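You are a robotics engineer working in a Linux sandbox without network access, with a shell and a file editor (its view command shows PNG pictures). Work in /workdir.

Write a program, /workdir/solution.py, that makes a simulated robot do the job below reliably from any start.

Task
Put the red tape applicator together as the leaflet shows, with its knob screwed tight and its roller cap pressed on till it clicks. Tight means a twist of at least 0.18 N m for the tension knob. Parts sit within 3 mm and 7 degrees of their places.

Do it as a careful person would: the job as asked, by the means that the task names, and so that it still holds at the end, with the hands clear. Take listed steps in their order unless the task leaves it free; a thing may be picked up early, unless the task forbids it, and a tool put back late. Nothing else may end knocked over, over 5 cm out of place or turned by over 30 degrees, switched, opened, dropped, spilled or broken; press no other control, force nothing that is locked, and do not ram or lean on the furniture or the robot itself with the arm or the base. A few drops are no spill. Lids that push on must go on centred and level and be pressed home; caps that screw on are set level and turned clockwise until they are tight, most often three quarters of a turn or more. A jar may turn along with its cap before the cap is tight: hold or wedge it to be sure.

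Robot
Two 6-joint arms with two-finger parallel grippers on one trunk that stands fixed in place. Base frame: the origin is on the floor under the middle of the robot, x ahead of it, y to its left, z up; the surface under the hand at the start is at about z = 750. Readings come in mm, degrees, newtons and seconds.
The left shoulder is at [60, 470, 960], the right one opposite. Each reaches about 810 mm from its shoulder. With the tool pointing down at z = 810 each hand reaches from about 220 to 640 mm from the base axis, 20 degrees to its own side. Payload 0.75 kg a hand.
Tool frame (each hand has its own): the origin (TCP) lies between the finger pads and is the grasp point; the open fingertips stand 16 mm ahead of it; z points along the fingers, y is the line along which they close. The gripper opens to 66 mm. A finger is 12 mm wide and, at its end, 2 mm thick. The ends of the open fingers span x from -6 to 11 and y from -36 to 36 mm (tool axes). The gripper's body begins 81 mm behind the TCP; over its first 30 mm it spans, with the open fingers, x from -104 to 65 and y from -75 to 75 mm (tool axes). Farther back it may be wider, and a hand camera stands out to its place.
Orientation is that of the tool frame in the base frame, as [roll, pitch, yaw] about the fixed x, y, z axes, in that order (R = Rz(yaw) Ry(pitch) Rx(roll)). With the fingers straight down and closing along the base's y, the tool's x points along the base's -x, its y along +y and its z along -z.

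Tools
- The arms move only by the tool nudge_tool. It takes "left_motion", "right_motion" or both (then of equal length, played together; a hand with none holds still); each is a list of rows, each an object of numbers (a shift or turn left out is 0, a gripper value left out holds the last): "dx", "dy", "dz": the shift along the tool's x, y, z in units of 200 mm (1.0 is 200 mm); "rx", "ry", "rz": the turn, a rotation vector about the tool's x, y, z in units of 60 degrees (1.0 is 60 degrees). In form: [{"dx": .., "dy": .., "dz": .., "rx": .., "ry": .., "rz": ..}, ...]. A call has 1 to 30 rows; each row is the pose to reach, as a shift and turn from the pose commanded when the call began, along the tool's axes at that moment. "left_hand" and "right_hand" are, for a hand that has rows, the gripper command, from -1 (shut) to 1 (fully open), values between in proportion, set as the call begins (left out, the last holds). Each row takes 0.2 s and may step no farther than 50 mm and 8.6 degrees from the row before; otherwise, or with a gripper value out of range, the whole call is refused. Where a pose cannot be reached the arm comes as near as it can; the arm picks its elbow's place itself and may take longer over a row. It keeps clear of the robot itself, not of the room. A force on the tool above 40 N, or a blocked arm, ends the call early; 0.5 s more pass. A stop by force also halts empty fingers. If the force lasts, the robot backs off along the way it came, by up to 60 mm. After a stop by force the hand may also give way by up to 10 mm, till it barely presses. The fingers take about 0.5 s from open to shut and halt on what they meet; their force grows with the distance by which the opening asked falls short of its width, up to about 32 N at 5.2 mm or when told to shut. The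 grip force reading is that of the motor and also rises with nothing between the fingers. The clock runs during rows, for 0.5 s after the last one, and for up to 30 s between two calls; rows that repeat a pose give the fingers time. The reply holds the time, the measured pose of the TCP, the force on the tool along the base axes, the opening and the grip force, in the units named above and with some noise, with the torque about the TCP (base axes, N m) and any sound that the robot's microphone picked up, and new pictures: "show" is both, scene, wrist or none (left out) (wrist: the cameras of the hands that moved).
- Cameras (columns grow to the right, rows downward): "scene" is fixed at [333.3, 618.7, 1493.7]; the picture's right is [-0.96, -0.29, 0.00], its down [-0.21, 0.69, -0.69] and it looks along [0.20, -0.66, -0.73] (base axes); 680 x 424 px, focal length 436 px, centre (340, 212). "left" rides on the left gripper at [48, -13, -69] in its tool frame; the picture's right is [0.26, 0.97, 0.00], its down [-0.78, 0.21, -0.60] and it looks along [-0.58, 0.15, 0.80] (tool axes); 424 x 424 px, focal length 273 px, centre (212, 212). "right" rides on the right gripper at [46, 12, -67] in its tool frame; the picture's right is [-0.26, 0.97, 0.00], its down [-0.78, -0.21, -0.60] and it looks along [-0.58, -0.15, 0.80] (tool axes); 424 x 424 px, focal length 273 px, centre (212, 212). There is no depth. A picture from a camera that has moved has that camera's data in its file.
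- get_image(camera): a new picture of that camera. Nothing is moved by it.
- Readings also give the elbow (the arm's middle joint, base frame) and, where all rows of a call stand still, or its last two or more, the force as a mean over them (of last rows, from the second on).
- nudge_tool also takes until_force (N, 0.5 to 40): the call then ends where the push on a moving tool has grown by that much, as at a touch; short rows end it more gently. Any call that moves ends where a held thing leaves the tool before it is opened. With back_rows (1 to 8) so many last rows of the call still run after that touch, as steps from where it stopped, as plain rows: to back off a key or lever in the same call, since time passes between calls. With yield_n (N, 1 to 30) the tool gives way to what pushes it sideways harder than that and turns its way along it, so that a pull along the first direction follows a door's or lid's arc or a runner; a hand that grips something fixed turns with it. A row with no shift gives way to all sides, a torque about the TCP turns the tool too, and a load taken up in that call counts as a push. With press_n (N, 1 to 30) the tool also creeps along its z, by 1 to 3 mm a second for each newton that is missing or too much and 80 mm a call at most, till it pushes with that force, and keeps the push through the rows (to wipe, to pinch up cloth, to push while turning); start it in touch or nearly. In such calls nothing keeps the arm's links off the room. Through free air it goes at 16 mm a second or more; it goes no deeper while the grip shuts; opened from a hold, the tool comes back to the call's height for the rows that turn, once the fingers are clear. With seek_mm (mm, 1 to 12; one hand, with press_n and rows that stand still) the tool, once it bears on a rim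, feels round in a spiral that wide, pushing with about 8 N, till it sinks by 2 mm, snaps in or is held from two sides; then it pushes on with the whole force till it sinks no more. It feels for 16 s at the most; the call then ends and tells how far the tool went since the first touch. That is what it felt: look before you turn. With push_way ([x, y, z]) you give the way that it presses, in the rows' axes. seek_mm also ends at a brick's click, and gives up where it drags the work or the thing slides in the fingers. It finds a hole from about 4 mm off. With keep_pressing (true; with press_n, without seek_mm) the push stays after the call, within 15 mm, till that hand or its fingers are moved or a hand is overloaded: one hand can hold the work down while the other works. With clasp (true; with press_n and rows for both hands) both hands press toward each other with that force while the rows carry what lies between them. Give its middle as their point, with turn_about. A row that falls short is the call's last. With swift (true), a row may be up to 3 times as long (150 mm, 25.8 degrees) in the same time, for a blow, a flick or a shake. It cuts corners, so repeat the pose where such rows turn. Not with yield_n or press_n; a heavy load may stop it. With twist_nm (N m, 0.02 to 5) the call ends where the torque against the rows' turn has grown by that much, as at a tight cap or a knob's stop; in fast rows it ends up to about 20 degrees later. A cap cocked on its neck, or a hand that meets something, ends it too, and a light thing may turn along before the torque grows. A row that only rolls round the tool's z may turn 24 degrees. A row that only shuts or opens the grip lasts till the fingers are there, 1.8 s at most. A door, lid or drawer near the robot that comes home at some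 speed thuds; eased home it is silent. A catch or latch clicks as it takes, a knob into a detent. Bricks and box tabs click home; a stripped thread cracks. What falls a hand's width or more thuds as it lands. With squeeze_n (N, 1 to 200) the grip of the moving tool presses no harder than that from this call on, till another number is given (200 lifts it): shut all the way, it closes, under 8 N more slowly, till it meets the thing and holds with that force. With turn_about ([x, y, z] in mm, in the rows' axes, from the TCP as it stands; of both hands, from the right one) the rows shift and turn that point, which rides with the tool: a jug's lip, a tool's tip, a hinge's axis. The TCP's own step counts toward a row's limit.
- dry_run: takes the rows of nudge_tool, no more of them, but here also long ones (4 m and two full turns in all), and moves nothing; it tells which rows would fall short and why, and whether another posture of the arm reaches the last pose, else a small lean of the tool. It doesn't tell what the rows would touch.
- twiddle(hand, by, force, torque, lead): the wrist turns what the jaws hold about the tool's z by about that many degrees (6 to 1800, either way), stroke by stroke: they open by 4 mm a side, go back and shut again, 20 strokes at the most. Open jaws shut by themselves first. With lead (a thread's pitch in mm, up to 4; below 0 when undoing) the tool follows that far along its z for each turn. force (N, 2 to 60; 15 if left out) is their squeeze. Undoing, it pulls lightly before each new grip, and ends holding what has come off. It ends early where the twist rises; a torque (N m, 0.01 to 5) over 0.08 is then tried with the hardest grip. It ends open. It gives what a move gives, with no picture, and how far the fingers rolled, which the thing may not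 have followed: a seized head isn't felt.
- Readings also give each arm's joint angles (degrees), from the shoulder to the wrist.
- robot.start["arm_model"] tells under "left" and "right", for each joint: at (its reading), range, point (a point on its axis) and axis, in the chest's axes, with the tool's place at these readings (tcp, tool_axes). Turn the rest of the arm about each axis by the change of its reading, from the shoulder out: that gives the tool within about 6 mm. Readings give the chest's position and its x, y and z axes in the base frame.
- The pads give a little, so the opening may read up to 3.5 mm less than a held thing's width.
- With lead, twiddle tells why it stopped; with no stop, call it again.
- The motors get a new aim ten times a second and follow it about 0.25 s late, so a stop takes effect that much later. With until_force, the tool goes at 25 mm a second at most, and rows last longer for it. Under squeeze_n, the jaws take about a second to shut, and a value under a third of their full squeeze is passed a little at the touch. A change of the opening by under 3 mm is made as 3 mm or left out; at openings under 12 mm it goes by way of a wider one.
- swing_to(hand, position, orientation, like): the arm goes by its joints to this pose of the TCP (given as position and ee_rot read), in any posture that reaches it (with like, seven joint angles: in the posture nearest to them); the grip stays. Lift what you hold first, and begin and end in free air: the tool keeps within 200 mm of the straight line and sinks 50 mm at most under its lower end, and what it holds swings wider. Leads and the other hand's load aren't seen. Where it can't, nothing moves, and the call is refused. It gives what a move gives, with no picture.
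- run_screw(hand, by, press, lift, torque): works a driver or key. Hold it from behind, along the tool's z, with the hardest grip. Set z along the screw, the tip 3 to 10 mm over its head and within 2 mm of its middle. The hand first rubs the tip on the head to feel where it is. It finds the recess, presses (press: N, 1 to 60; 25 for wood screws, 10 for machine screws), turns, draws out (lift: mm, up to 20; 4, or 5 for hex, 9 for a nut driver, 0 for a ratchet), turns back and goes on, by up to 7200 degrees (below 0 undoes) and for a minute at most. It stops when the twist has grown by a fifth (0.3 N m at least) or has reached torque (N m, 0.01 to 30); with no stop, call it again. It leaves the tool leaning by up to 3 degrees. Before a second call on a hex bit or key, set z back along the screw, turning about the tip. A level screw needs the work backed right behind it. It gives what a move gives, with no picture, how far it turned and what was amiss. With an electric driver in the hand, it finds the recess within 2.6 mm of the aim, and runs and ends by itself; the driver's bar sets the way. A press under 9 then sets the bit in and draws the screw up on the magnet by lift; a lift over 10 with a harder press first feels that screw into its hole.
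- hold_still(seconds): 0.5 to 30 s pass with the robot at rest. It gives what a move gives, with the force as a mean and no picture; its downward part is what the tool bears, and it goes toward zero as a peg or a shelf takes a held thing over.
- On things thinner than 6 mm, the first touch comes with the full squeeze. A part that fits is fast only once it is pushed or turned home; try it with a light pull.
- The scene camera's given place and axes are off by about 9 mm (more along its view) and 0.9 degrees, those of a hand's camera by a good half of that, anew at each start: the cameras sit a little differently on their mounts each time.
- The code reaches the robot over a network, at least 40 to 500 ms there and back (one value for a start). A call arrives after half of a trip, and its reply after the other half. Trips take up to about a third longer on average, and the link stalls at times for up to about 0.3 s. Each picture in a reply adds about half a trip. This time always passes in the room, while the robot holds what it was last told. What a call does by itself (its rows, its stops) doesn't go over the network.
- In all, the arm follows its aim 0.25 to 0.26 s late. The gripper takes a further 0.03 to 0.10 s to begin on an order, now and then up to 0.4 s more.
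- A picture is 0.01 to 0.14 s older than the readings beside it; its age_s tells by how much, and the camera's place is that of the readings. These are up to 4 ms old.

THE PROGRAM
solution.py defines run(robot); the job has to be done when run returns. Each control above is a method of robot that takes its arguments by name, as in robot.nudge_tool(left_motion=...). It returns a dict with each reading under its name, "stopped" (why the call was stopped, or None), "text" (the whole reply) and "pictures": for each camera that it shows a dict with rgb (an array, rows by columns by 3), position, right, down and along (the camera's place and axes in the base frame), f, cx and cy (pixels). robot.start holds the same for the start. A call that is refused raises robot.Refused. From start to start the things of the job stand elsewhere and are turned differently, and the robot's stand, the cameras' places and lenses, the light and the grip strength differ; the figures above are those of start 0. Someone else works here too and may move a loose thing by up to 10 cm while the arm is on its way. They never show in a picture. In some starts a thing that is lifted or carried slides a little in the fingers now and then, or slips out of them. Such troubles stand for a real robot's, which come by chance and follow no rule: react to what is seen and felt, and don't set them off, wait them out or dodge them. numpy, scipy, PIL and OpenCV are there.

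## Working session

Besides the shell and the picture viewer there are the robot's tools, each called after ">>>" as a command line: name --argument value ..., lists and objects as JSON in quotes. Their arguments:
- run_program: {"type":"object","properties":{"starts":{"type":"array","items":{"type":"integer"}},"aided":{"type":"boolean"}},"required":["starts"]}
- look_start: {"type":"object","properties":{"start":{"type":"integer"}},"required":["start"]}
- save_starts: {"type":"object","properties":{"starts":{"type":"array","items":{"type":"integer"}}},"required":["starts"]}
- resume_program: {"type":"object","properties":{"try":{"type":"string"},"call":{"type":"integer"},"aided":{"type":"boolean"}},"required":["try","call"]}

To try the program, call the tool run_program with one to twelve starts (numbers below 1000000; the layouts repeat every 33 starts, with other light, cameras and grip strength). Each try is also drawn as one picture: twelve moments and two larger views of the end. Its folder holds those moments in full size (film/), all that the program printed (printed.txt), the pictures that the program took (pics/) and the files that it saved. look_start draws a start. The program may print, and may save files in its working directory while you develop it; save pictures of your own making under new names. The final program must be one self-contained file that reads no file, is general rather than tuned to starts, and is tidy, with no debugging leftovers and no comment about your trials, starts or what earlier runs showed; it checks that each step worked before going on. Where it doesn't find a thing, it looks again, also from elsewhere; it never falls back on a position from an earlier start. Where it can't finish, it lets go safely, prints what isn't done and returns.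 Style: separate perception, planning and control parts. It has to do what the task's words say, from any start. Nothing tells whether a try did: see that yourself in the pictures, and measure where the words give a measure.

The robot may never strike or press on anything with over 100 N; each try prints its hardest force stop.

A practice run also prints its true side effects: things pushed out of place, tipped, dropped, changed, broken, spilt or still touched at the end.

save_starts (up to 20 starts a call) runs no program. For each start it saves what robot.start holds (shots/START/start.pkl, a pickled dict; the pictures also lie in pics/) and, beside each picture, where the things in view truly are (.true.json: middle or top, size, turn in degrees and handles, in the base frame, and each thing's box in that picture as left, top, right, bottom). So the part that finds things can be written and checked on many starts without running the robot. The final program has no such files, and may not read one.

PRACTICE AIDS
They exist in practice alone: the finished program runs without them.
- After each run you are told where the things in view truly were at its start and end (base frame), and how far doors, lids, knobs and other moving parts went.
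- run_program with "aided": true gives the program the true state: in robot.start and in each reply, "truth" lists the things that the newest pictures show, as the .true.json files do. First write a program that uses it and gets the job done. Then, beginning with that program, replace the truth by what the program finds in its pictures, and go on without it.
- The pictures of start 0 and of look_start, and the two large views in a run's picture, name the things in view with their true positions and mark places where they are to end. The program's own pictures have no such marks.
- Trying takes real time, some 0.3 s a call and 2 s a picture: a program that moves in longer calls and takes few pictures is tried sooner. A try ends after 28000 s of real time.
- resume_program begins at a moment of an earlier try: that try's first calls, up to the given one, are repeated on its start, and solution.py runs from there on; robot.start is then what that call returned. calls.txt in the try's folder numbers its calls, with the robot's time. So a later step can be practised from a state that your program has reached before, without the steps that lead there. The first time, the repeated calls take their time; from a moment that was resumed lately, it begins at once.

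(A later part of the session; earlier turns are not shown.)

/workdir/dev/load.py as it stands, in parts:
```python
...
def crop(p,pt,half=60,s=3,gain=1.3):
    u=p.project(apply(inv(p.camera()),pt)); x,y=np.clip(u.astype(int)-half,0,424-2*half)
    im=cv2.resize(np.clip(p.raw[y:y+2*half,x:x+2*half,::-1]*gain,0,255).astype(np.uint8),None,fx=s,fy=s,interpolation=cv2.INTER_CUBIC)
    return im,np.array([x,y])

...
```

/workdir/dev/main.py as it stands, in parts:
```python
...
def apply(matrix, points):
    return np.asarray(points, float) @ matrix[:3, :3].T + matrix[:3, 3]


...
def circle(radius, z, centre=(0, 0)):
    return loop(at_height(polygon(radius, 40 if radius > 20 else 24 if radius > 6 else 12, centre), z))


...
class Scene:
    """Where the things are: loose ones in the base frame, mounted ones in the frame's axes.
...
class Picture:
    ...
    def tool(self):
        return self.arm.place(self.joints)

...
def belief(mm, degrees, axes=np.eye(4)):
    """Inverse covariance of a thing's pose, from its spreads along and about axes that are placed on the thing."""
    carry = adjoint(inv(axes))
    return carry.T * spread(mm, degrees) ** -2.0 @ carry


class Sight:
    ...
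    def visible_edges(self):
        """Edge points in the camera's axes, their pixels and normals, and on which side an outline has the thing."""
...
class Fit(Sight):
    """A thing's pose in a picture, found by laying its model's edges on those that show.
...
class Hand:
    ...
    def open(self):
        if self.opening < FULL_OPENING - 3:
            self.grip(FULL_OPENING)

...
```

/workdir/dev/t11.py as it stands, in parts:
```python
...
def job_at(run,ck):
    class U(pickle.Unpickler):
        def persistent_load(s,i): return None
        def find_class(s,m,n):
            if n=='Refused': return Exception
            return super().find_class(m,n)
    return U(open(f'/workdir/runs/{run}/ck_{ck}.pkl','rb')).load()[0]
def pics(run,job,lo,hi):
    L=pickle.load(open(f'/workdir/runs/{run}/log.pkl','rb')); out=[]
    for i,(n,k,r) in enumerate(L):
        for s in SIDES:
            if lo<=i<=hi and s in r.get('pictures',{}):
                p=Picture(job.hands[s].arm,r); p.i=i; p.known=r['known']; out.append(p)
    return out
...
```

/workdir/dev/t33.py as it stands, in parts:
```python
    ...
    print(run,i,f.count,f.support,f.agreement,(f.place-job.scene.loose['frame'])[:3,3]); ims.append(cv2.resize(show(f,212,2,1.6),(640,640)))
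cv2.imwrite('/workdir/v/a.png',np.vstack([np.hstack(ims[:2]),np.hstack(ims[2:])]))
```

>>> run_program --starts '[8,11,14,15,16,17]' --aided true

```text
start 8: the program ran to its end; ended at 1169 s after 581 calls; force stops 0; side effects: none; picture: runs/027_start8/film.png
truly, at the start (base frame, mm): applicator frame middle [617.0, -57.0, 799.0], turned 61.0 degrees; brake ring middle [450.0, 44.0, 762.0], turned -47.0 degrees; tape hub middle [459.0, -49.0, 784.0], turned 113.0 degrees; parcel tape middle [419.0, 192.0, 782.0], turned -127.0 degrees; pressure collar middle [544.0, 197.0, 762.0], turned -37.0 degrees; press roller middle [615.0, -381.0, 785.0], turned 128.0 degrees; tear bar middle [563.0, -305.0, 792.0], turned -90.0 degrees; palm grip middle [459.0, -235.0, 779.0], turned -102.0 degrees; tension knob middle [377.0, 83.0, 766.0], turned -69.0 degrees; roller cap middle [531.0, -234.0, 765.0], turned 80.0 degrees; slotted holder middle [565.0, -305.0, 768.0], turned -90.0 degrees; applicator board middle [505.0, -70.0, 754.0], turned -90.0 degrees
truly, at the end (base frame, mm): applicator frame middle [407.0, 13.0, 799.0], turned -120.0 degrees; tape hub middle [410.0, 42.0, 795.0], turned 60.0 degrees; parcel tape middle [410.0, 41.0, 796.0], turned -157.0 degrees; pressure collar middle [409.0, 42.0, 826.0], turned -75.0 degrees; press roller middle [387.0, -41.0, 788.0], turned 167.0 degrees; tear bar middle [409.0, -68.0, 791.0], turned -121.0 degrees; palm grip middle [462.0, 8.0, 801.0], turned -120.0 degrees; tension knob middle [410.0, 41.0, 838.0], turned -98.0 degrees; roller cap middle [388.0, -42.0, 822.0], turned 99.0 degrees; slotted holder middle [565.0, -305.0, 768.0], turned -90.0 degrees
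truly, parts that move: flat cup carton first short base flap turns from 90 (shut) to 0 (open) degrees: 0.1 at the start, 0.1 to 0.1 on the way, 0.1 at the end; used tissue carton first short base flap turns from 90 (shut) to 0 (open) degrees: -8.8 at the start, -8.8 to -8.8 on the way, -8.8 at the end; flat biscuit carton first short base flap turns from 90 (shut) to 0 (open) degrees: 0.1 at the start, 0.1 to 0.1 on the way, 0.1 at the end; flat cup carton second long base flap turns from 90 (shut) to 0 (open) degrees: 0 at the start, 0 to 0 on the way, 0 at the end; flat sock carton second long base flap turns from 90 (shut) to 0 (open) degrees: -0 at the start, -0 to -0 on the way, -0 at the end; flat biscuit carton second long base flap turns from 90 (shut) to 0 (open) degrees: 0 at the start, 0 to 0 on the way, 0 at the end; top desk drawers desk drawer slides from 0 (shut) to 335 (open) mm: 0 at the start, 0 to 0 on the way, 0 at the end; flat tea carton second long base flap turns from 90 (shut) to 0 (open) degrees: -0 at the start, -0 to -0 on the way, -0 at the end
All parts are mounted.

start 11: the program ran to its end; ended at 1011 s after 516 calls; force stops 0; side effects: none; picture: runs/027_start11/film.png
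truly, at the start (base frame, mm): applicator frame middle [481.0, -22.0, 799.0], turned -4.0 degrees; brake ring middle [494.0, 98.0, 762.0], turned 30.0 degrees; tape hub middle [335.0, 251.0, 784.0], turned -2.0 degrees; parcel tape middle [352.0, 386.0, 782.0], turned -61.0 degrees; pressure collar middle [484.0, 313.0, 762.0], turned -116.0 degrees; press roller middle [508.0, -134.0, 785.0], turned -7.0 degrees; palm grip middle [347.0, -176.0, 779.0], turned 8.0 degrees; tension knob middle [347.0, 82.0, 766.0], turned -151.0 degrees; roller cap middle [287.0, -135.0, 765.0], turned -19.0 degrees; applicator board middle [405.0, 30.0, 754.0], turned -90.0 degrees; slotted holder middle [465.0, -205.0, 768.0], turned -90.0 degrees
truly, at the end (base frame, mm): applicator frame middle [336.0, -36.0, 799.0], turned -94.0 degrees; tape hub middle [327.0, -10.0, 795.0], turned -3.0 degrees; parcel tape middle [327.0, -11.0, 796.0], turned -92.0 degrees; pressure collar middle [326.0, -10.0, 826.0], turned -162.0 degrees; press roller middle [342.0, -94.0, 788.0], turned 10.0 degrees; tear bar middle [372.0, -110.0, 791.0], turned -94.0 degrees; palm grip middle [387.0, -18.0, 801.0], turned 86.0 degrees; tension knob middle [326.0, -10.0, 838.0], turned -176.0 degrees; roller cap middle [342.0, -94.0, 822.0], turned 7.0 degrees; slotted holder middle [466.0, -206.0, 768.0], turned -90.0 degrees; marker pen middle [555.0, 525.0, 759.0], turned 7.0 degrees; new tape roll middle [555.0, 615.0, 774.0], turned -90.0 degrees
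truly, parts that move: flat cup carton first short base flap turns from 90 (shut) to 0 (open) degrees: 0.1 at the start, 0.1 to 0.1 on the way, 0.1 at the end; used tissue carton first short base flap turns from 90 (shut) to 0 (open) degrees: -8.8 at the start, -8.8 to -8.8 on the way, -8.8 at the end; flat biscuit carton first short base flap turns from 90 (shut) to 0 (open) degrees: 0.1 at the start, 0.1 to 0.1 on the way, 0.1 at the end; flat cup carton second long base flap turns from 90 (shut) to 0 (open) degrees: 0 at the start, 0 to 0 on the way, 0 at the end; used tissue carton second long base flap turns from 90 (shut) to 0 (open) degrees: -0 at the start, -0 to -0 on the way, -0 at the end; used tissue carton first long base flap turns from 90 (shut) to 0 (open) degrees: -9.8 at the start, -9.8 to -9.8 on the way, -9.8 at the end; flat sock carton first long base flap turns from 90 (shut) to 0 (open) degrees: 0 at the start, 0 to 0 on the way, 0 at the end; flat biscuit carton first long base flap turns from 90 (shut) to 0 (open) degrees: 0 at the start, 0 to 0 on the way, 0 at the end
All parts are mounted.

start 14: the program ran to its end; ended at 847 s after 404 calls; force stops 0; side effects: none; picture: runs/027_start14/film.png
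truly, at the start (base frame, mm): applicator frame middle [620.0, 103.0, 799.0], turned -29.0 degrees; brake ring middle [455.0, 58.0, 762.0], turned 98.0 degrees; tape hub middle [512.0, 254.0, 784.0], turned -82.0 degrees; parcel tape middle [447.0, 443.0, 782.0], turned -13.0 degrees; pressure collar middle [541.0, 403.0, 762.0], turned -89.0 degrees; press roller middle [411.0, -150.0, 785.0], turned -150.0 degrees; tear bar middle [563.0, -155.0, 792.0], turned -90.0 degrees; palm grip middle [495.0, -41.0, 779.0], turned -79.0 degrees; tension knob middle [378.0, 295.0, 766.0], turned -86.0 degrees; roller cap middle [642.0, -87.0, 765.0], turned 151.0 degrees; applicator board middle [505.0, 80.0, 754.0], turned -90.0 degrees; slotted holder middle [565.0, -155.0, 768.0], turned -90.0 degrees; marker pen middle [655.0, 575.0, 759.0], turned 7.0 degrees
truly, at the end (base frame, mm): applicator frame middle [404.0, 3.0, 799.0], turned -118.0 degrees; tape hub middle [406.0, 31.0, 795.0], turned -117.0 degrees; parcel tape middle [407.0, 31.0, 796.0], turned -69.0 degrees; pressure collar middle [407.0, 31.0, 826.0], turned -136.0 degrees; press roller middle [386.0, -53.0, 788.0], turned -137.0 degrees; tear bar middle [564.0, -155.0, 792.0], turned -90.0 degrees; palm grip middle [495.0, -41.0, 779.0], turned -79.0 degrees; tension knob middle [406.0, 31.0, 838.0], turned -139.0 degrees; roller cap middle [642.0, -87.0, 765.0], turned 151.0 degrees
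truly, parts that move: flat cup carton second long base flap turns from 90 (shut) to 0 (open) degrees: 0 at the start, 0 to 0 on the way, 0 at the end; flat cup carton first short base flap turns from 90 (shut) to 0 (open) degrees: 0.1 at the start, 0.1 to 0.1 on the way, 0.1 at the end; flat sock carton second long base flap turns from 90 (shut) to 0 (open) degrees: -0 at the start, -0 to -0 on the way, -0 at the end; flat biscuit carton second long base flap turns from 90 (shut) to 0 (open) degrees: 0 at the start, 0 to 0 on the way, 0 at the end; flat sock carton first long base flap turns from 90 (shut) to 0 (open) degrees: 0 at the start, 0 to 0 on the way, 0 at the end; flat biscuit carton first long base flap turns from 90 (shut) to 0 (open) degrees: 0 at the start, 0 to 0 on the way, 0 at the end; used tissue carton first long base flap turns from 90 (shut) to 0 (open) degrees: -9.8 at the start, -9.8 to -9.8 on the way, -9.8 at the end; flat cup carton first long base flap turns from 90 (shut) to 0 (open) degrees: 0 at the start, 0 to 0 on the way, 0 at the end
Setback: the cap cannot be reached.
Setback: the cap cannot be reached.
Setback: the cap cannot be reached.
Setback: the cap cannot be reached.
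Setback: the cap cannot be reached.
Setback: the cap cannot be reached.
Setback: the cap cannot be reached.
Giving up: too many setbacks.
Not mounted: cap, bar, grip.

start 15: the program ran to its end; ended at 1124 s after 556 calls; force stops 0; side effects: none; picture: runs/027_start15/film.png
truly, at the start (base frame, mm): applicator frame middle [518.0, 62.0, 799.0], turned 170.0 degrees; brake ring middle [304.0, 184.0, 762.0], turned 128.0 degrees; tape hub middle [540.0, 252.0, 784.0], turned -174.0 degrees; parcel tape middle [368.0, 310.0, 782.0], turned -91.0 degrees; pressure collar middle [308.0, 43.0, 762.0], turned -165.0 degrees; press roller middle [540.0, -85.0, 785.0], turned 40.0 degrees; tear bar middle [472.0, -204.0, 792.0], turned -91.0 degrees; palm grip middle [324.0, -260.0, 779.0], turned 126.0 degrees; tension knob middle [404.0, 196.0, 766.0], turned -77.0 degrees; roller cap middle [449.0, -282.0, 765.0], turned -73.0 degrees; applicator board middle [418.0, 32.0, 754.0], turned -91.0 degrees; slotted holder middle [473.0, -204.0, 768.0], turned -91.0 degrees
truly, at the end (base frame, mm): applicator frame middle [416.0, 8.0, 799.0], turned -97.0 degrees; tape hub middle [407.0, 35.0, 795.0], turned 172.0 degrees; parcel tape middle [407.0, 36.0, 796.0], turned -124.0 degrees; pressure collar middle [407.0, 35.0, 826.0], turned 158.0 degrees; press roller middle [420.0, -50.0, 788.0], turned 53.0 degrees; tear bar middle [447.0, -67.0, 791.0], turned -97.0 degrees; palm grip middle [468.0, 24.0, 801.0], turned 83.0 degrees; tension knob middle [407.0, 35.0, 838.0], turned -119.0 degrees; roller cap middle [419.0, -50.0, 822.0], turned -59.0 degrees; slotted holder middle [473.0, -205.0, 768.0], turned -92.0 degrees; marker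 pen middle [555.0, 525.0, 759.0], turned 7.0 degrees; new tape roll middle [555.0, 615.0, 774.0], turned -90.0 degrees
truly, parts that move: flat cup carton first short base flap turns from 90 (shut) to 0 (open) degrees: 0.1 at the start, 0.1 to 0.1 on the way, 0.1 at the end; used tissue carton first short base flap turns from 90 (shut) to 0 (open) degrees: -8.8 at the start, -8.8 to -8.8 on the way, -8.8 at the end; flat biscuit carton first short base flap turns from 90 (shut) to 0 (open) degrees: 0.1 at the start, 0.1 to 0.1 on the way, 0.1 at the end; flat cup carton second long base flap turns from 90 (shut) to 0 (open) degrees: 0 at the start, 0 to 0 on the way, 0 at the end; used tissue carton second long base flap turns from 90 (shut) to 0 (open) degrees: -0 at the start, -0 to -0 on the way, -0 at the end; used tissue carton first long base flap turns from 90 (shut) to 0 (open) degrees: -9.8 at the start, -9.8 to -9.8 on the way, -9.8 at the end; flat sock carton first long base flap turns from 90 (shut) to 0 (open) degrees: 0 at the start, 0 to 0 on the way, 0 at the end; flat biscuit carton first long base flap turns from 90 (shut) to 0 (open) degrees: 0 at the start, 0 to 0 on the way, 0 at the end
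Setback: the bar does not go down.
Setback: the bar does not go down.
Setback: the seat of the grip cannot be reached.
All parts are mounted.

start 16: the program ran to its end; ended at 1156 s after 410 calls; force stops 0; side effects: none; picture: runs/027_start16/film.png
truly, at the start (base frame, mm): applicator frame middle [560.0, -52.0, 799.0], turned -174.0 degrees; brake ring middle [324.0, 19.0, 762.0], turned 171.0 degrees; tape hub middle [539.0, 166.0, 784.0], turned 17.0 degrees; parcel tape middle [402.0, 278.0, 782.0], turned 39.0 degrees; pressure collar middle [436.0, -65.0, 762.0], turned -27.0 degrees; press roller middle [603.0, -284.0, 785.0], turned 78.0 degrees; tear bar middle [515.0, -310.0, 792.0], turned -90.0 degrees; palm grip middle [587.0, -199.0, 779.0], turned -175.0 degrees; tension knob middle [357.0, -61.0, 766.0], turned 101.0 degrees; roller cap middle [328.0, -233.0, 765.0], turned 162.0 degrees; slotted holder middle [517.0, -310.0, 768.0], turned -90.0 degrees; applicator board middle [457.0, -75.0, 754.0], turned -90.0 degrees
truly, at the end (base frame, mm): applicator frame middle [351.0, -21.0, 799.0], turned -88.0 degrees; tape hub middle [365.0, -47.0, 790.0], turned 41.0 degrees; parcel tape middle [402.0, 278.0, 782.0], turned 39.0 degrees; press roller middle [603.0, -284.0, 785.0], turned 78.0 degrees; tear bar middle [515.0, -310.0, 792.0], turned -90.0 degrees; palm grip middle [587.0, -199.0, 779.0], turned -175.0 degrees; tension knob middle [383.0, 116.0, 766.0], turned 132.0 degrees; roller cap middle [328.0, -233.0, 765.0], turned 162.0 degrees; slotted holder middle [517.0, -310.0, 768.0], turned -90.0 degrees; marker pen middle [605.0, 425.0, 759.0], turned 7.0 degrees; new tape roll middle [605.0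, 515.0, 774.0], turned -90.0 degrees
truly, parts that move: flat cup carton first short base flap turns from 90 (shut) to 0 (open) degrees: 0.1 at the start, 0.1 to 0.1 on the way, 0.1 at the end; used tissue carton first short base flap turns from 90 (shut) to 0 (open) degrees: -8.8 at the start, -8.8 to -8.8 on the way, -8.8 at the end; flat biscuit carton first short base flap turns from 90 (shut) to 0 (open) degrees: 0.1 at the start, 0.1 to 0.1 on the way, 0.1 at the end; used tissue carton second long base flap turns from 90 (shut) to 0 (open) degrees: -0 at the start, -0 to -0 on the way, -0 at the end; flat cup carton second long base flap turns from 90 (shut) to 0 (open) degrees: 0 at the start, 0 to 0 on the way, 0 at the end; flat sock carton second long base flap turns from 90 (shut) to 0 (open) degrees: -0 at the start, -0 to -0 on the way, -0 at the end; flat biscuit carton second long base flap turns from 90 (shut) to 0 (open) degrees: 0 at the start, 0 to 0 on the way, 0 at the end; flat tea carton first short base flap turns from 90 (shut) to 0 (open) degrees: 0.1 at the start, 0.1 to 0.1 on the way, 0.1 at the end
Setback: the hub is not between the fingers.
Setback: the hub is not to be seen.
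Setback: the hub is not to be seen.
Setback: the hub is not where it was seen.
Setback: the hub is not to be seen.
Setback: the hub is not to be seen.
Setback: the hub is not to be seen.
Giving up: too many setbacks.
Not mounted: hub, tape, collar, knob, roller, cap, bar, grip.

start 17: the program ran to its end; ended at 1069 s after 552 calls; force stops 0; side effects: none; picture: runs/027_start17/film.png
truly, at the start (base frame, mm): applicator frame middle [423.0, -58.0, 799.0], turned -69.0 degrees; brake ring middle [453.0, 217.0, 762.0], turned -157.0 degrees; tape hub middle [493.0, 129.0, 784.0], turned 71.0 degrees; parcel tape middle [313.0, 195.0, 782.0], turned -35.0 degrees; pressure collar middle [293.0, -24.0, 762.0], turned -99.0 degrees; press roller middle [385.0, -310.0, 785.0], turned -133.0 degrees; palm grip middle [290.0, -301.0, 779.0], turned 146.0 degrees; tension knob middle [363.0, 78.0, 766.0], turned 118.0 degrees; roller cap middle [534.0, -178.0, 765.0], turned -62.0 degrees; applicator board middle [405.0, -70.0, 754.0], turned -90.0 degrees; slotted holder middle [465.0, -305.0, 768.0], turned -90.0 degrees; applicator leaflet middle [716.0, 35.0, 883.0], turned -88.0 degrees
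truly, at the end (base frame, mm): applicator frame middle [326.0, -40.0, 799.0], turned -91.0 degrees; tape hub middle [315.0, -14.0, 795.0], turned 90.0 degrees; parcel tape middle [314.0, -14.0, 796.0], turned -37.0 degrees; press roller middle [336.0, -98.0, 788.0], turned -106.0 degrees; tear bar middle [367.0, -111.0, 791.0], turned -90.0 degrees; palm grip middle [376.0, -19.0, 801.0], turned -91.0 degrees; tension knob middle [315.0, -14.0, 838.0], turned 92.0 degrees; slotted holder middle [465.0, -305.0, 768.0], turned -90.0 degrees; marker pen middle [555.0, 425.0, 759.0], turned 7.0 degrees; new tape roll middle [555.0, 515.0, 774.0], turned -90.0 degrees; applicator board middle [406.0, -70.0, 754.0], turned -90.0 degrees
truly, parts that move: used tissue carton first short base flap turns from 90 (shut) to 0 (open) degrees: -8.8 at the start, -8.8 to -8.8 on the way, -8.8 at the end; flat cup carton first short base flap turns from 90 (shut) to 0 (open) degrees: 0.1 at the start, 0.1 to 0.1 on the way, 0.1 at the end; flat biscuit carton first short base flap turns from 90 (shut) to 0 (open) degrees: 0.1 at the start, 0.1 to 0.1 on the way, 0.1 at the end; used tissue carton second long base flap turns from 90 (shut) to 0 (open) degrees: -0 at the start, -0 to -0 on the way, -0 at the end; flat cup carton second long base flap turns from 90 (shut) to 0 (open) degrees: 0 at the start, 0 to 0 on the way, 0 at the end; flat sock carton second long base flap turns from 90 (shut) to 0 (open) degrees: -0 at the start, -0 to -0 on the way, -0 at the end; flat biscuit carton second long base flap turns from 90 (shut) to 0 (open) degrees: 0 at the start, 0 to 0 on the way, 0 at the end; flat tea carton first short base flap turns from 90 (shut) to 0 (open) degrees: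 0.1 at the start, 0.1 to 0.1 on the way, 0.1 at the end
All parts are mounted.
```

```bash
cd /workdir; python3 dev/sum.py 027; grep -v "ck \|  cal\|brace \|settle" runs/027_start16/out.txt | cut -c1-150 | sed -n '/MOUNT hub/,$p' | head -30
```

```text
== 027_start11 516 end t 1011.30
   223 knob knoL0 feel 1 hop 1 0.41 [-0.0 -0.1 -0.0 -0.1 -0.3 15.1] 134 0.90 0.81 ['337 stopped: stopped in row 17 (left hand): the torque grew by the amount ', '364 stopped: stopped in row 3 (left hand): the torque grew by the amount a']
   ok ring:capR0,fraR7,?fra,L7 | hub:L0 | tape:L0 | collar:L0 | roller:R0 | cap:R0,<snap> | bar:R0 | grip:R0
== 027_start14 404 end t 847.20
   223 knob knoL0 feel 1 hop 1 0.44 [0.2 -0.1 0.7 0.5 -0.3 -2.0] 132 0.88 0.77 ['344 stopped: stopped in row 19 (left hand): the torque grew by the amount ']
   402 cap  feel 0 hop 0   ['402 SETBACK the cap cannot be reached']
   403 cap  feel 0 hop 0   ['403 SETBACK the cap cannot be reached']
   403 cap  feel 0 hop 0   ['403 SETBACK the cap cannot be reached']
   403 cap  feel 0 hop 0   ['403 SETBACK the cap cannot be reached']
   403 cap  feel 0 hop 0   ['403 SETBACK the cap cannot be reached']
   403 cap  feel 0 hop 0   ['403 SETBACK the cap cannot be reached']
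   403 cap  feel 0 hop 0   ['403 SETBACK the cap cannot be reached']
   ok ring:L0,fraL28,?fra,L7 | hub:L0 | tape:L0 | collar:L0 | roller:R0
== 027_start15 556 end t 1124.40
   217 knob knoL0 feel 1 hop 1 0.40 [-0.3 0.4 0.6 0.8 -0.4 9.6] 139 0.83 0.77 ['332 stopped: stopped in row 17 (left hand): the torque grew by the amount ']
   426 bar barR0 feel 7 hop 2   ['471 SETBACK the bar does not go down']
   472 bar  feel 1 hop 1   ['485 SETBACK the bar does not go down']
   502 grip griR21 feel 0 hop 0   ['512 SETBACK the seat of the grip cannot be reached']
   ok ring:fraL21,?fra,L0 | hub:L0 | tape:L0 | collar:L0 | roller:R21 | cap:R0,<snap> | bar: | grip:R21
== 027_start16 410 end t 1155.90
   147 hub hubL0 feel 0 hop 0   ['161 stopped: stopped in row 21 (left hand): the held thing left the tool; ', '161 SETBACK the hub is not between the fingers']
   162 hub ?hub ?hub hubR0 ?hub ?hub ?hub ?hub ?hub ?hub ?hub ?hub ?hub ?hub ?hub feel 0 hop 0   ['197 SETBACK the hub is not to be seen']
   198 hub ?hub ?hub ?hub hubL14 ?hub ?hub hubR0 ?hub hubR0 ?hub ?hub ?hub hubR0 ?hub ?hub ?hub ?hub ?hub ?hub ?hub ?hub ?hub ?hub ?hub feel 0 hop 0   ['259 SETBACK the hub is not to be seen']
   259 hub ?hub ?hub hubR0 ?hub hubR0 ?hub hubR0 ?hub hubR0 ?hub ?hub ?hub feel 0 hop 0   ['284 SETBACK the hub is not where it was seen']
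   284 hub hubR0 ?hub ?hub ?hub ?hub ?hub ?hub ?hub ?hub ?hub ?hub ?hub feel 0 hop 0   ['317 SETBACK the hub is not to be seen']
   317 hub ?hub ?hub ?hub hubR0 ?hub ?hub ?hub hubR0 ?hub ?hub ?hub ?hub ?hub ?hub ?hub ?hub ?hub ?hub ?hub feel 0 hop 0   ['367 SETBACK the hub is not to be seen']
   367 hub ?hub hubR0 ?hub hubR0 ?hub ?hub hubR0 ?hub ?hub ?hub ?hub ?hub ?hub ?hub ?hub ?hub ?hub ?hub feel 0 hop 0   ['409 SETBACK the hub is not to be seen']
   ok ring:L0,knoL14,fraR41,?fra,L0
== 027_start17 552 end t 1069.20
   268 knob knoL0 feel 1 hop 1 0.38 [-0.3 0.3 0.5 0.2 0.0 2.9] 147 0.98 0.87 ['391 stopped: stopped in row 20 (left hand): the torque grew by the amount ']
   ok ring:colL0,fraR0,?fra,L0 | hub:L0 | tape:L0 | collar:L0 f19 H4 | roller:R0 | cap:R0,<snap> | bar:R0 f5 | grip:R0
== 027_start8 581 end t 1169.40
   294 knob knoL0 feel 1 hop 1 0.41 [-0.8 0.0 1.2 0.9 0.3 14.2] 136 0.81 0.74 ['419 stopped: stopped in row 15 (left hand): the torque grew by the amount ']
   ok ring:L7,hubR7,knoL0,fraR33,fraL7,?fra,L7 | hub:R14 | tape:L0 | collar:L0 | roller:R0 | cap:R0,<snap> | bar:R0 | grip:R21
147 MOUNT hub
147  take hub left tilt 0.00 price 0.64 [535.4 172.5 758.0]
149   seen hub ([534.4 172.7 759.3] 17.39 450 0.97 0.95) T[539 166 758 y17 t0]
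153   glance hub [-0.2 0.4 1.1] 427 0.97 0.95
157   gripped [-2.2 -0.4 0.3] 20.70
159   in hand [0.4 -0.1 -0.3] [1.3 -0.3 -1.0] 360 0.97 0.86 20.70
161    stopped: stopped in row 21 (left hand): the held thing left the tool; the commanded pose is now the measured one
161 SETBACK the hub is not between the fingers
162 MOUNT hub
165   search hub [324.7 -26.4 758.0] None T[365 -47 725 y41 t115]
167   search hub [378.0 -68.7 758.0] [362.7 -26.5 756.6] T[365 -47 725 y41 t115]
167  take hub right tilt 0.00 price 0.87 [362.7 -26.5 758.0]
169   seen hub None T[365 -47 725 y41 t115]
171   search hub [362.7 -26.5 758.0] None T[365 -47 725 y41 t115]
173   search hub [378.0 -68.7 758.0] None T[365 -47 725 y41 t115]
176   search hub [376.6 91.3 758.0] None T[365 -47 725 y41 t115]
179   search hub [538.0 -67.3 758.0] None T[365 -47 725 y41 t115]
181   search hub [379.4 -228.7 758.0] None T[365 -47 725 y41 t115]
184   search hub [536.6 92.7 758.0] None T[365 -47 725 y41 t115]
187   search hub [539.4 -227.3 758.0] None T[365 -47 725 y41 t115]
190   search hub [375.2 251.3 758.0] None T[365 -47 725 y41 t115]
192   search hub [535.2 252.7 758.0] None T[365 -47 725 y41 t115]
195   search hub [380.8 -388.7 758.0] None T[365 -47 725 y41 t115]
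197   search hub [540.8 -387.3 758.0] None T[365 -47 725 y41 t115]
197 SETBACK the hub is not to be seen
198 MOUNT hub
200   search hub [362.7 -26.5 758.0] None T[365 -47 725 y41 t115]
202   search hub [378.0 -68.7 758.0] None T[365 -47 725 y41 t115]
205   search hub [376.6 91.3 758.0] [364.7 -44.3 758.1] T[365 -47 725 y41 t115]
205  take hub left tilt 14.00 price 3.08 [364.7 -44.3 758.0]
```

View /workdir/runs/027_start16/film.png

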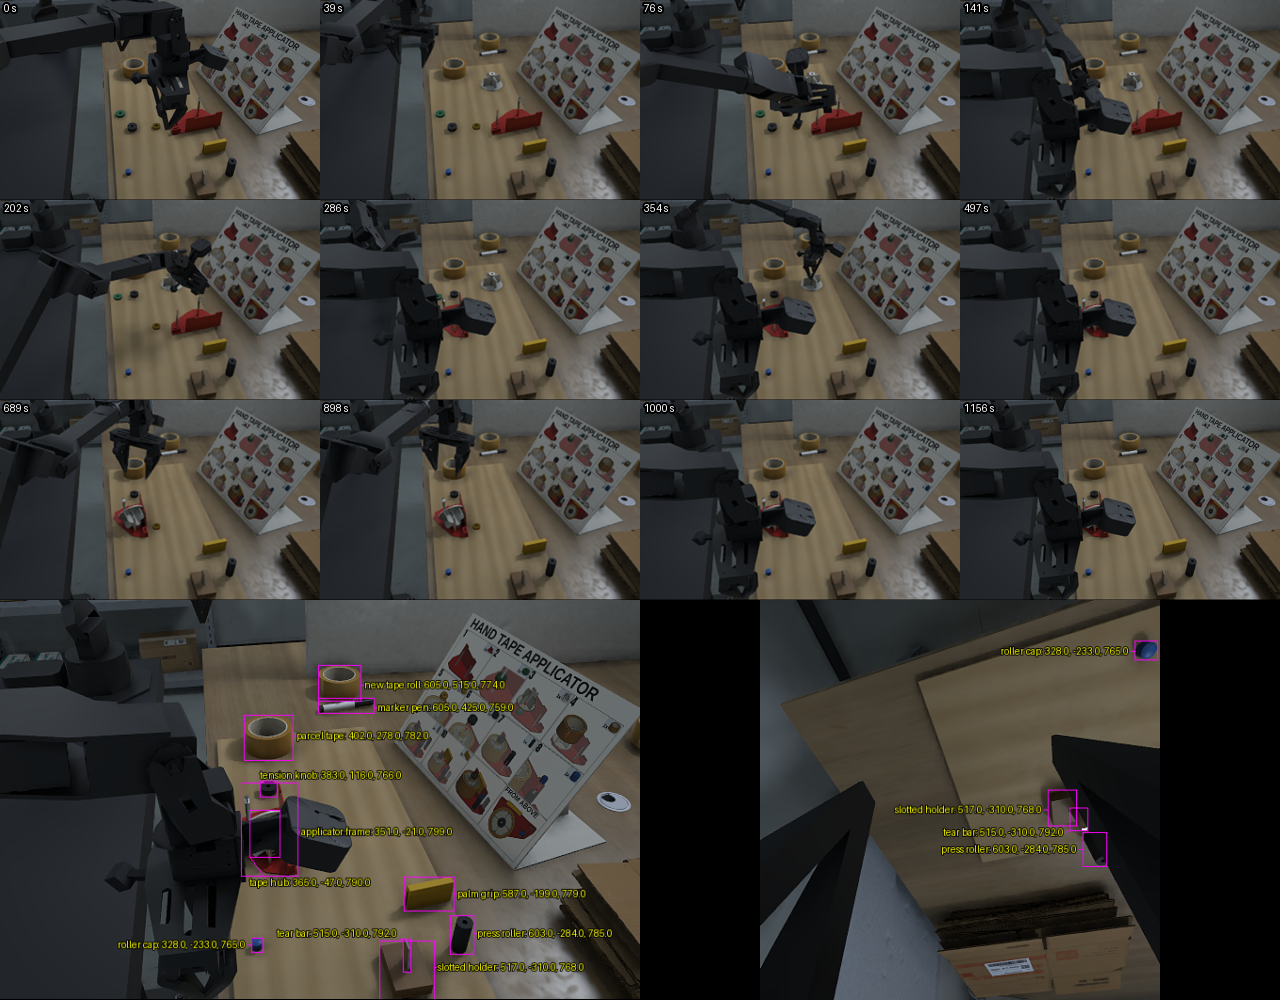

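```bash
cd /workdir && grep -v "ck \|  cal\|brace " runs/027_start17/out.txt | cut -c1-130 | sed -n '/MOUNT collar/,/MOUNT knob/p' | grep -v "settle" | awk 'NR>5' | head -48; grep -v "ck \|  cal\|brace \|settle" runs/027_start15/out.txt | cut -c1-130 | sed -n '/MOUNT bar/,/sits/p' | head -50
```

```text
204   in hand [-0.5 0.3 -0.0] [0.4 0.0 0.2] 100 1.00 0.87 23.90
207   in hand [-0.1 0.2 0.2] [0.1 -0.0 -0.1] 101 0.98 0.93 23.90
207   seen frame ([321.0 -44.2 758.1] -88.31 141 0.94 0.89) T[316 -45 758 y-88 t0]
210   in hand [0.0 -0.3 -0.0] [-0.2 0.0 0.2] 100 0.92 0.83 23.90
210   glance frame [-0.1 0.0 -0.1] 219 0.92 0.92
210    guide [-0.3 -0.2 -0.1]
217   in hand [-0.0 0.1 0.0] [0.0 0.0 -0.1] 100 0.96 0.87 23.90
217    feel 0 (3.77 0.51 -0.47) (0.50 -2.10 8.70)
218    feel 2 (3.77 0.51 -0.47) (0.90 -1.30 6.90)
219    feel 2 (3.97 0.46 -0.50) (3.10 -8.20 6.30)
220    feel -2 (4.00 0.59 -0.48) (7.60 -15.30 4.90)
221    feel -2 (3.58 0.52 -0.35) (-6.70 14.60 1.10)
222    feel -2 (4.77 -0.01 -0.55) (-5.20 13.00 2.60)
228   in hand [-0.0 -0.0 0.1] [-0.0 0.0 0.1] 100 0.98 0.88 23.90
228   glance frame [0.3 0.3 -0.0] 219 0.89 0.89
228    guide [0.0 0.0 -0.0]
235   in hand [0.1 0.1 -0.0] [0.0 -0.0 -0.1] 100 0.84 0.84 23.90
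235    feel 0 (1.13 -1.82 -0.36) (-1.20 3.30 7.00)
236    feel 2 (1.26 -1.79 -0.36) (3.30 -8.60 5.90)
237    feel 2 (1.95 3.91 -0.14) (4.30 -7.70 -0.60)
238    feel -2 (1.89 2.63 -0.13) (2.20 -1.20 0.60)
239    feel -2 (2.18 2.13 -0.09) (-6.30 13.50 3.50)
240    feel -2 (2.93 0.24 -0.25) (-4.60 12.30 3.80)
245   in hand [-0.1 -0.1 0.1] [-0.1 0.0 0.1] 99 0.98 0.86 23.90
245   glance frame [0.2 -0.2 -0.1] 219 0.88 0.90
245    guide [-0.1 -0.5 -0.1]
248   in hand [-0.0 1.2 -0.1] [0.2 -0.0 -0.3] 100 0.94 0.87 23.90
248    feel 0 (1.60 -0.35 -0.37) (3.00 -6.50 11.40)
249    feel 2 (1.74 -0.32 -0.37) (3.70 -7.40 10.60)
250    feel 2 (1.91 -0.39 -0.34) (6.00 -12.50 7.00)
251    feel -2 (1.98 -0.36 -0.26) (5.80 -12.70 4.00)
252    feel -2 (2.02 -0.13 -0.24) (5.10 -10.00 3.00)
253    feel -2 (2.02 -0.13 -0.24) (-2.10 6.20 2.20)
257   in hand [0.0 -0.0 -0.1] [-0.1 0.0 0.1] 100 0.96 0.88 23.90
257   glance frame [0.3 0.1 0.0] 215 0.91 0.93
257    guide [0.1 -0.2 0.1]
261   in hand [-0.2 0.2 0.0] [0.1 0.0 -0.2] 100 0.94 0.97 23.90
261    feel 0 (0.20 0.26 -6.24) (1.10 -2.00 3.30)
263   lower -2 [0.5 -0.3 -0.1] (1.90 -1.50 4.50)
268   seen frame ([320.6 -44.8 757.8] -88.38 323 0.97 0.92) T[316 -45 758 y-88 t0]
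268   after [-0.5 -0.5 0.1 -0.3 -0.9 0.6] 93 0.86 0.85 T[303 -20 822 y-95 t0] T[316 -45 758 y-88 t0]
268   sits True
268 MOUNT knob
426 MOUNT bar
426  take bar right tilt 0.00 price 1.38 [476.1 -200.5 761.0]
428   seen holder ([476.8 -201.4 757.9] 89.25 188 0.73 0.78) T[474 -204 758 y-91 t0]
434   glance holder [-0.2 0.1 -0.5] 151 0.64 0.72
436   gripped [-0.8 -0.4 0.4] 1.60
438   in hand [0.1 -0.4 -0.4] [-0.5 -0.1 -0.2] 47 0.91 0.94 1.60
441   in hand [0.1 0.4 0.0] [0.0 -0.1 0.3] 47 0.70 0.79 1.60
441   seen frame ([417.1 10.5 757.5] -96.86 174 0.90 0.87) T[415 7 758 y-97 t0]
445   in hand [-1.1 1.9 -0.2] [2.5 1.3 0.8] 53 0.92 0.91 1.60
445   glance frame [-0.5 -0.1 -0.5] 165 0.98 0.68
445    guide None
452   in hand [-1.8 2.2 -1.1] [2.6 2.0 0.9] 61 0.79 0.79 1.60
452    feel 0 (-0.76 0.24 0.32) (-8.50 -8.60 10.90)
453    feel 2 (1.00 -1.12 0.32) (-6.20 -5.30 9.80)
454    feel 2 (1.11 0.05 0.33) (14.30 11.60 1.40)
455    feel -2 (1.06 0.37 0.33) (12.90 12.00 1.60)
456    feel -2 (1.28 0.40 0.43) (-10.90 -10.50 7.20)
457    feel -2 (1.59 -0.14 0.33) (-12.50 -12.30 7.00)
462   in hand [-0.5 1.9 -0.0] [2.3 0.7 8.0] 66 0.68 0.65 1.60
462   glance frame [-0.0 -0.1 -0.3] 172 0.94 0.70
462    guide None
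469   in hand [0.3 -2.2 -0.8] [-2.9 -0.5 -0.3] 61 0.56 0.51 1.60
469    feel 0 (2.59 -0.99 -7.17) (1.00 1.20 5.00)
471   lower -2 [-2.7 2.7 9.7] (-7.40 -8.70 10.80)
471 SETBACK the bar does not go down
472 MOUNT bar
474   in hand [0.3 1.9 -0.1] [1.7 -0.2 0.1] 65 0.39 0.43 1.60
474   seen frame ([416.9 10.5 757.3] -96.28 279 0.89 0.88) T[416 8 758 y-97 t0]
479   in hand [-0.3 1.2 0.2] [2.0 0.4 0.1] 64 0.62 0.58 1.60
479   glance frame [0.2 0.1 -0.3] 168 0.95 0.68
479    guide None
483   in hand [0.2 -1.7 -0.8] [-2.1 -0.4 -0.5] 61 0.58 0.54 1.60
483    feel 0 (2.08 -0.63 -6.65) (-1.80 -0.40 4.70)
485   lower -2 [-2.5 2.6 9.7] (-11.30 -12.70 10.00)
485 SETBACK the bar does not go down
486 MOUNT bar
488   in hand [1.1 2.7 -0.3] [1.9 -1.2 -0.2] 63 0.39 0.49 1.60
488   seen frame ([416.5 10.9 758.0] -96.16 286 0.95 0.94) T[416 8 758 y-97 t0]
492   in hand [0.6 1.8 -0.1] [1.9 -0.6 7.5] 68 0.69 0.62 1.60
492   glance frame [0.8 -0.3 -0.7] 168 0.93 0.68
492    guide None
495   in hand [-0.5 1.8 -0.8] [1.9 0.6 -0.3] 74 0.54 0.57 1.60
495    feel 0 (-3.46 2.11 -9.98) (-4.30 -4.80 2.40)
497   lower -2 [-1.0 0.7 -1.4] (11.30 13.10 -2.80)
502   seen frame ([417.3 10.5 757.4] -96.23 317 0.93 0.83) T[416 8 758 y-97 t0]
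502   after [0.7 -1.8 0.2 4.8 1.2 0.9] 50 0.97 0.92 T[447 -67 761 y-97 t5] T[416 8 758 y-97 t0]
502   sits True
```

```bash
cd /workdir && python3 - <<'E'
import glob,re,collections
import numpy as np
G=collections.defaultdict(list); Q=collections.defaultdict(list); Z=collections.defaultdict(list)
for d in sorted(glob.glob('runs/027_start*')):
    for l in open(d+'/out.txt'):
        m=re.match(r'\d+ MOUNT (\w+)',l)
        if m: name=m.group(1); first=True
        m=re.match(r'\d+\s+guide (.*)',l)
        if m and first: G[name].append(m.group(1))
        m=re.match(r'\d+\s+feel 0 \((.*?)\)',l)
        if m and first: Z[name].append(m.group(1).split()[2]); first=False
        m=re.match(r'\d+\s+glance (\w+) \[.*\] (\d+) ([\d.]+) ([\d.]+)',l)
        if m: Q[m.group(1) if m.group(1)!='frame' else 'f-'+name].append(f'{m.group(2)}/{float(m.group(3))+float(m.group(4)):.1f}')
for n in G: print(n,*G[n],'|',*Z[n])
for n in Q: print(n,*Q[n])
E
```

```text
ring [-0.5 -0.0 -0.2] [-0.7 0.1 0.1] [0.0 0.0 -0.3] [-0.3 -0.5 0.4] [0.2 0.2 -0.3] [-0.1 -0.0 0.5] | -6.83 -6.88 -7.65 -6.46 -6.34 -9.86
hub [-0.4 -0.1 0.0] [0.3 0.1 -0.6] [-0.6 0.2 0.2] [-0.5 -0.2 -0.2] [0.5 0.4 -0.9] | -9.65 -7.26 -6.34 -6.93 -8.15
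tape [-0.0 0.1 0.1] [-0.1 0.2 0.1] [-0.1 0.3 -0.4] [0.3 0.0 -0.2] None | -6.79 -7.41 -7.56 -7.76 -12.50
collar [-0.4 0.2 0.3] [-0.3 0.5 0.0] [-0.2 0.2 -0.3] [-0.3 -0.2 -0.1] [-0.1 0.3 0.1] | -7.03 -6.87 -8.01 -0.47 -5.36
knob [-0.1 -0.0 -0.1] [-0.4 0.5 0.4] [-0.1 0.2 -0.2] [0.1 0.3 0.0] [0.2 -0.1 -0.7] | -3.83 -4.02 -3.61 -3.57 -3.20
roller [0.1 -0.1 -0.3] [-0.2 0.1 0.0] [-0.9 -0.0 0.6] [0.0 -0.2 -0.5] [-0.2 -0.4 0.5] | -7.09 -7.32 -7.79 -6.04 -6.69
cap [-0.2 0.1 -0.1] [-0.6 0.1 -0.6] [0.5 -0.0 -0.7] [-0.0 -0.5 0.5] | -6.06 -4.59 -5.32 -4.89
bar [-0.2 0.0 -0.7] None None None [0.2 -0.2 -0.7] [-0.2 0.0 -0.4] | -5.71 0.32 -6.65 -9.98 -1.41 -5.91
grip None None None None | -6.83 -7.68 -8.32 -8.03
cap 76/2.0 75/1.9 61/1.9 78/1.9 78/2.0
f-ring 372/1.7 401/1.9 363/1.8 317/1.9 321/1.8 310/1.9 307/2.0 440/1.9 537/1.8 422/1.9 442/1.9 219/1.9 323/1.9
ring 149/2.0 152/2.0 152/2.0 164/2.0 167/1.9 167/2.0 167/1.9 147/2.0 147/2.0
hub 445/2.0 448/1.9 414/1.9 427/1.9 484/1.9 429/2.0 414/2.0
f-hub 88/1.9 74/1.9 69/1.8 69/1.8 159/1.9
tape 412/2.0 509/1.9 236/1.7 282/2.0 500/1.9
f-tape 161/1.9 50/2.0 80/1.8 109/1.9 33/1.8
collar 136/1.9 135/1.9 134/1.7 135/1.8 136/1.8 135/1.9
f-collar 216/1.8 99/2.0 164/1.8 219/1.8 219/1.8 219/1.8 215/1.8 110/1.9
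knob 172/1.9 164/1.9 172/1.9 202/1.7 173/1.9 155/1.9 160/1.9
f-knob 257/1.8 166/1.9 150/1.9 247/1.7 107/1.9
roller 124/2.0 133/2.0 139/2.0 127/2.0 123/2.0
f-roller 214/1.8 299/1.7 216/1.7 236/1.8 297/1.6
f-cap 274/1.7 223/1.8 261/1.6 319/1.7
holder 162/1.7 151/1.4 163/1.6 159/1.6
f-bar 184/1.6 165/1.7 172/1.6 168/1.6 168/1.6 291/1.8 186/1.7
grip 223/1.7 227/1.7 231/1.6 229/1.7 230/1.7
f-grip 36/1.8 20/1.5 30/2.0 0/0.0
```

```bash
cd /workdir && sed -n '/^207 /,/^248 /p' runs/027_start17/out.txt | grep "settle\|feel 0" | cut -c1-80 | tr '\n' ';'; cat > dev/t35.py <<'E'
from t11 import *
ims=[]
run='027_start15'; job=job_at(run,438); h=job.hands['right']
for p in pics(run,job,438,495):
    p.held=h.held
    f=Fit(p,Scene(),'bar',p.tool()@h.held[1],belief(0.001,0.001),())
    im,o=crop(p,apply(f.place,(0,0,25)),55,4,1.5); im2=im.copy()
    for u in (f.visible_edges()[1]-o)*4: cv2.circle(im2,(int(u[0]),int(u[1])),1,(0,255,0),-1)
    cv2.putText(im,str(p.i),(5,25),0,0.8,(0,255,255),2); ims.append(np.hstack([im[:,130:310],im2[:,130:310]]))
ims=ims[:10]
cv2.imwrite('/workdir/v/a.png',np.vstack([np.hstack(ims[:5]),np.hstack(ims[5:])]))
E
cd dev; OMP_NUM_THREADS=1 python3 t35.py
```

```text
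209    settle [1.0 -0.1 0.9];211    settle [1.5 -1.4 1.8];212    settle [0.6 0.4 -1.3];213    settle [-0.7 0.6 2.9];214    settle [1.6 -3.5 2.8];217    feel 0 (3.77 0.51 -0.47) (0.50 -2.10 8.70);225    settle [-0.1 2.0 -2.3];226    settle [-0.8 1.8 -1.4];227    settle [-0.4 0.9 -1.5];229    settle [-0.9 0.2 -1.6];230    settle [-0.6 0.2 -1.1];231    settle [-0.2 -0.8 1.2];232    settle [-0.2 -0.7 1.1];235    feel 0 (1.13 -1.82 -0.36) (-1.20 3.30 7.00);243    settle [0.2 1.4 -3.1];244    settle [-0.4 1.1 -0.7];246    settle [0.1 -0.1 0.4];
```

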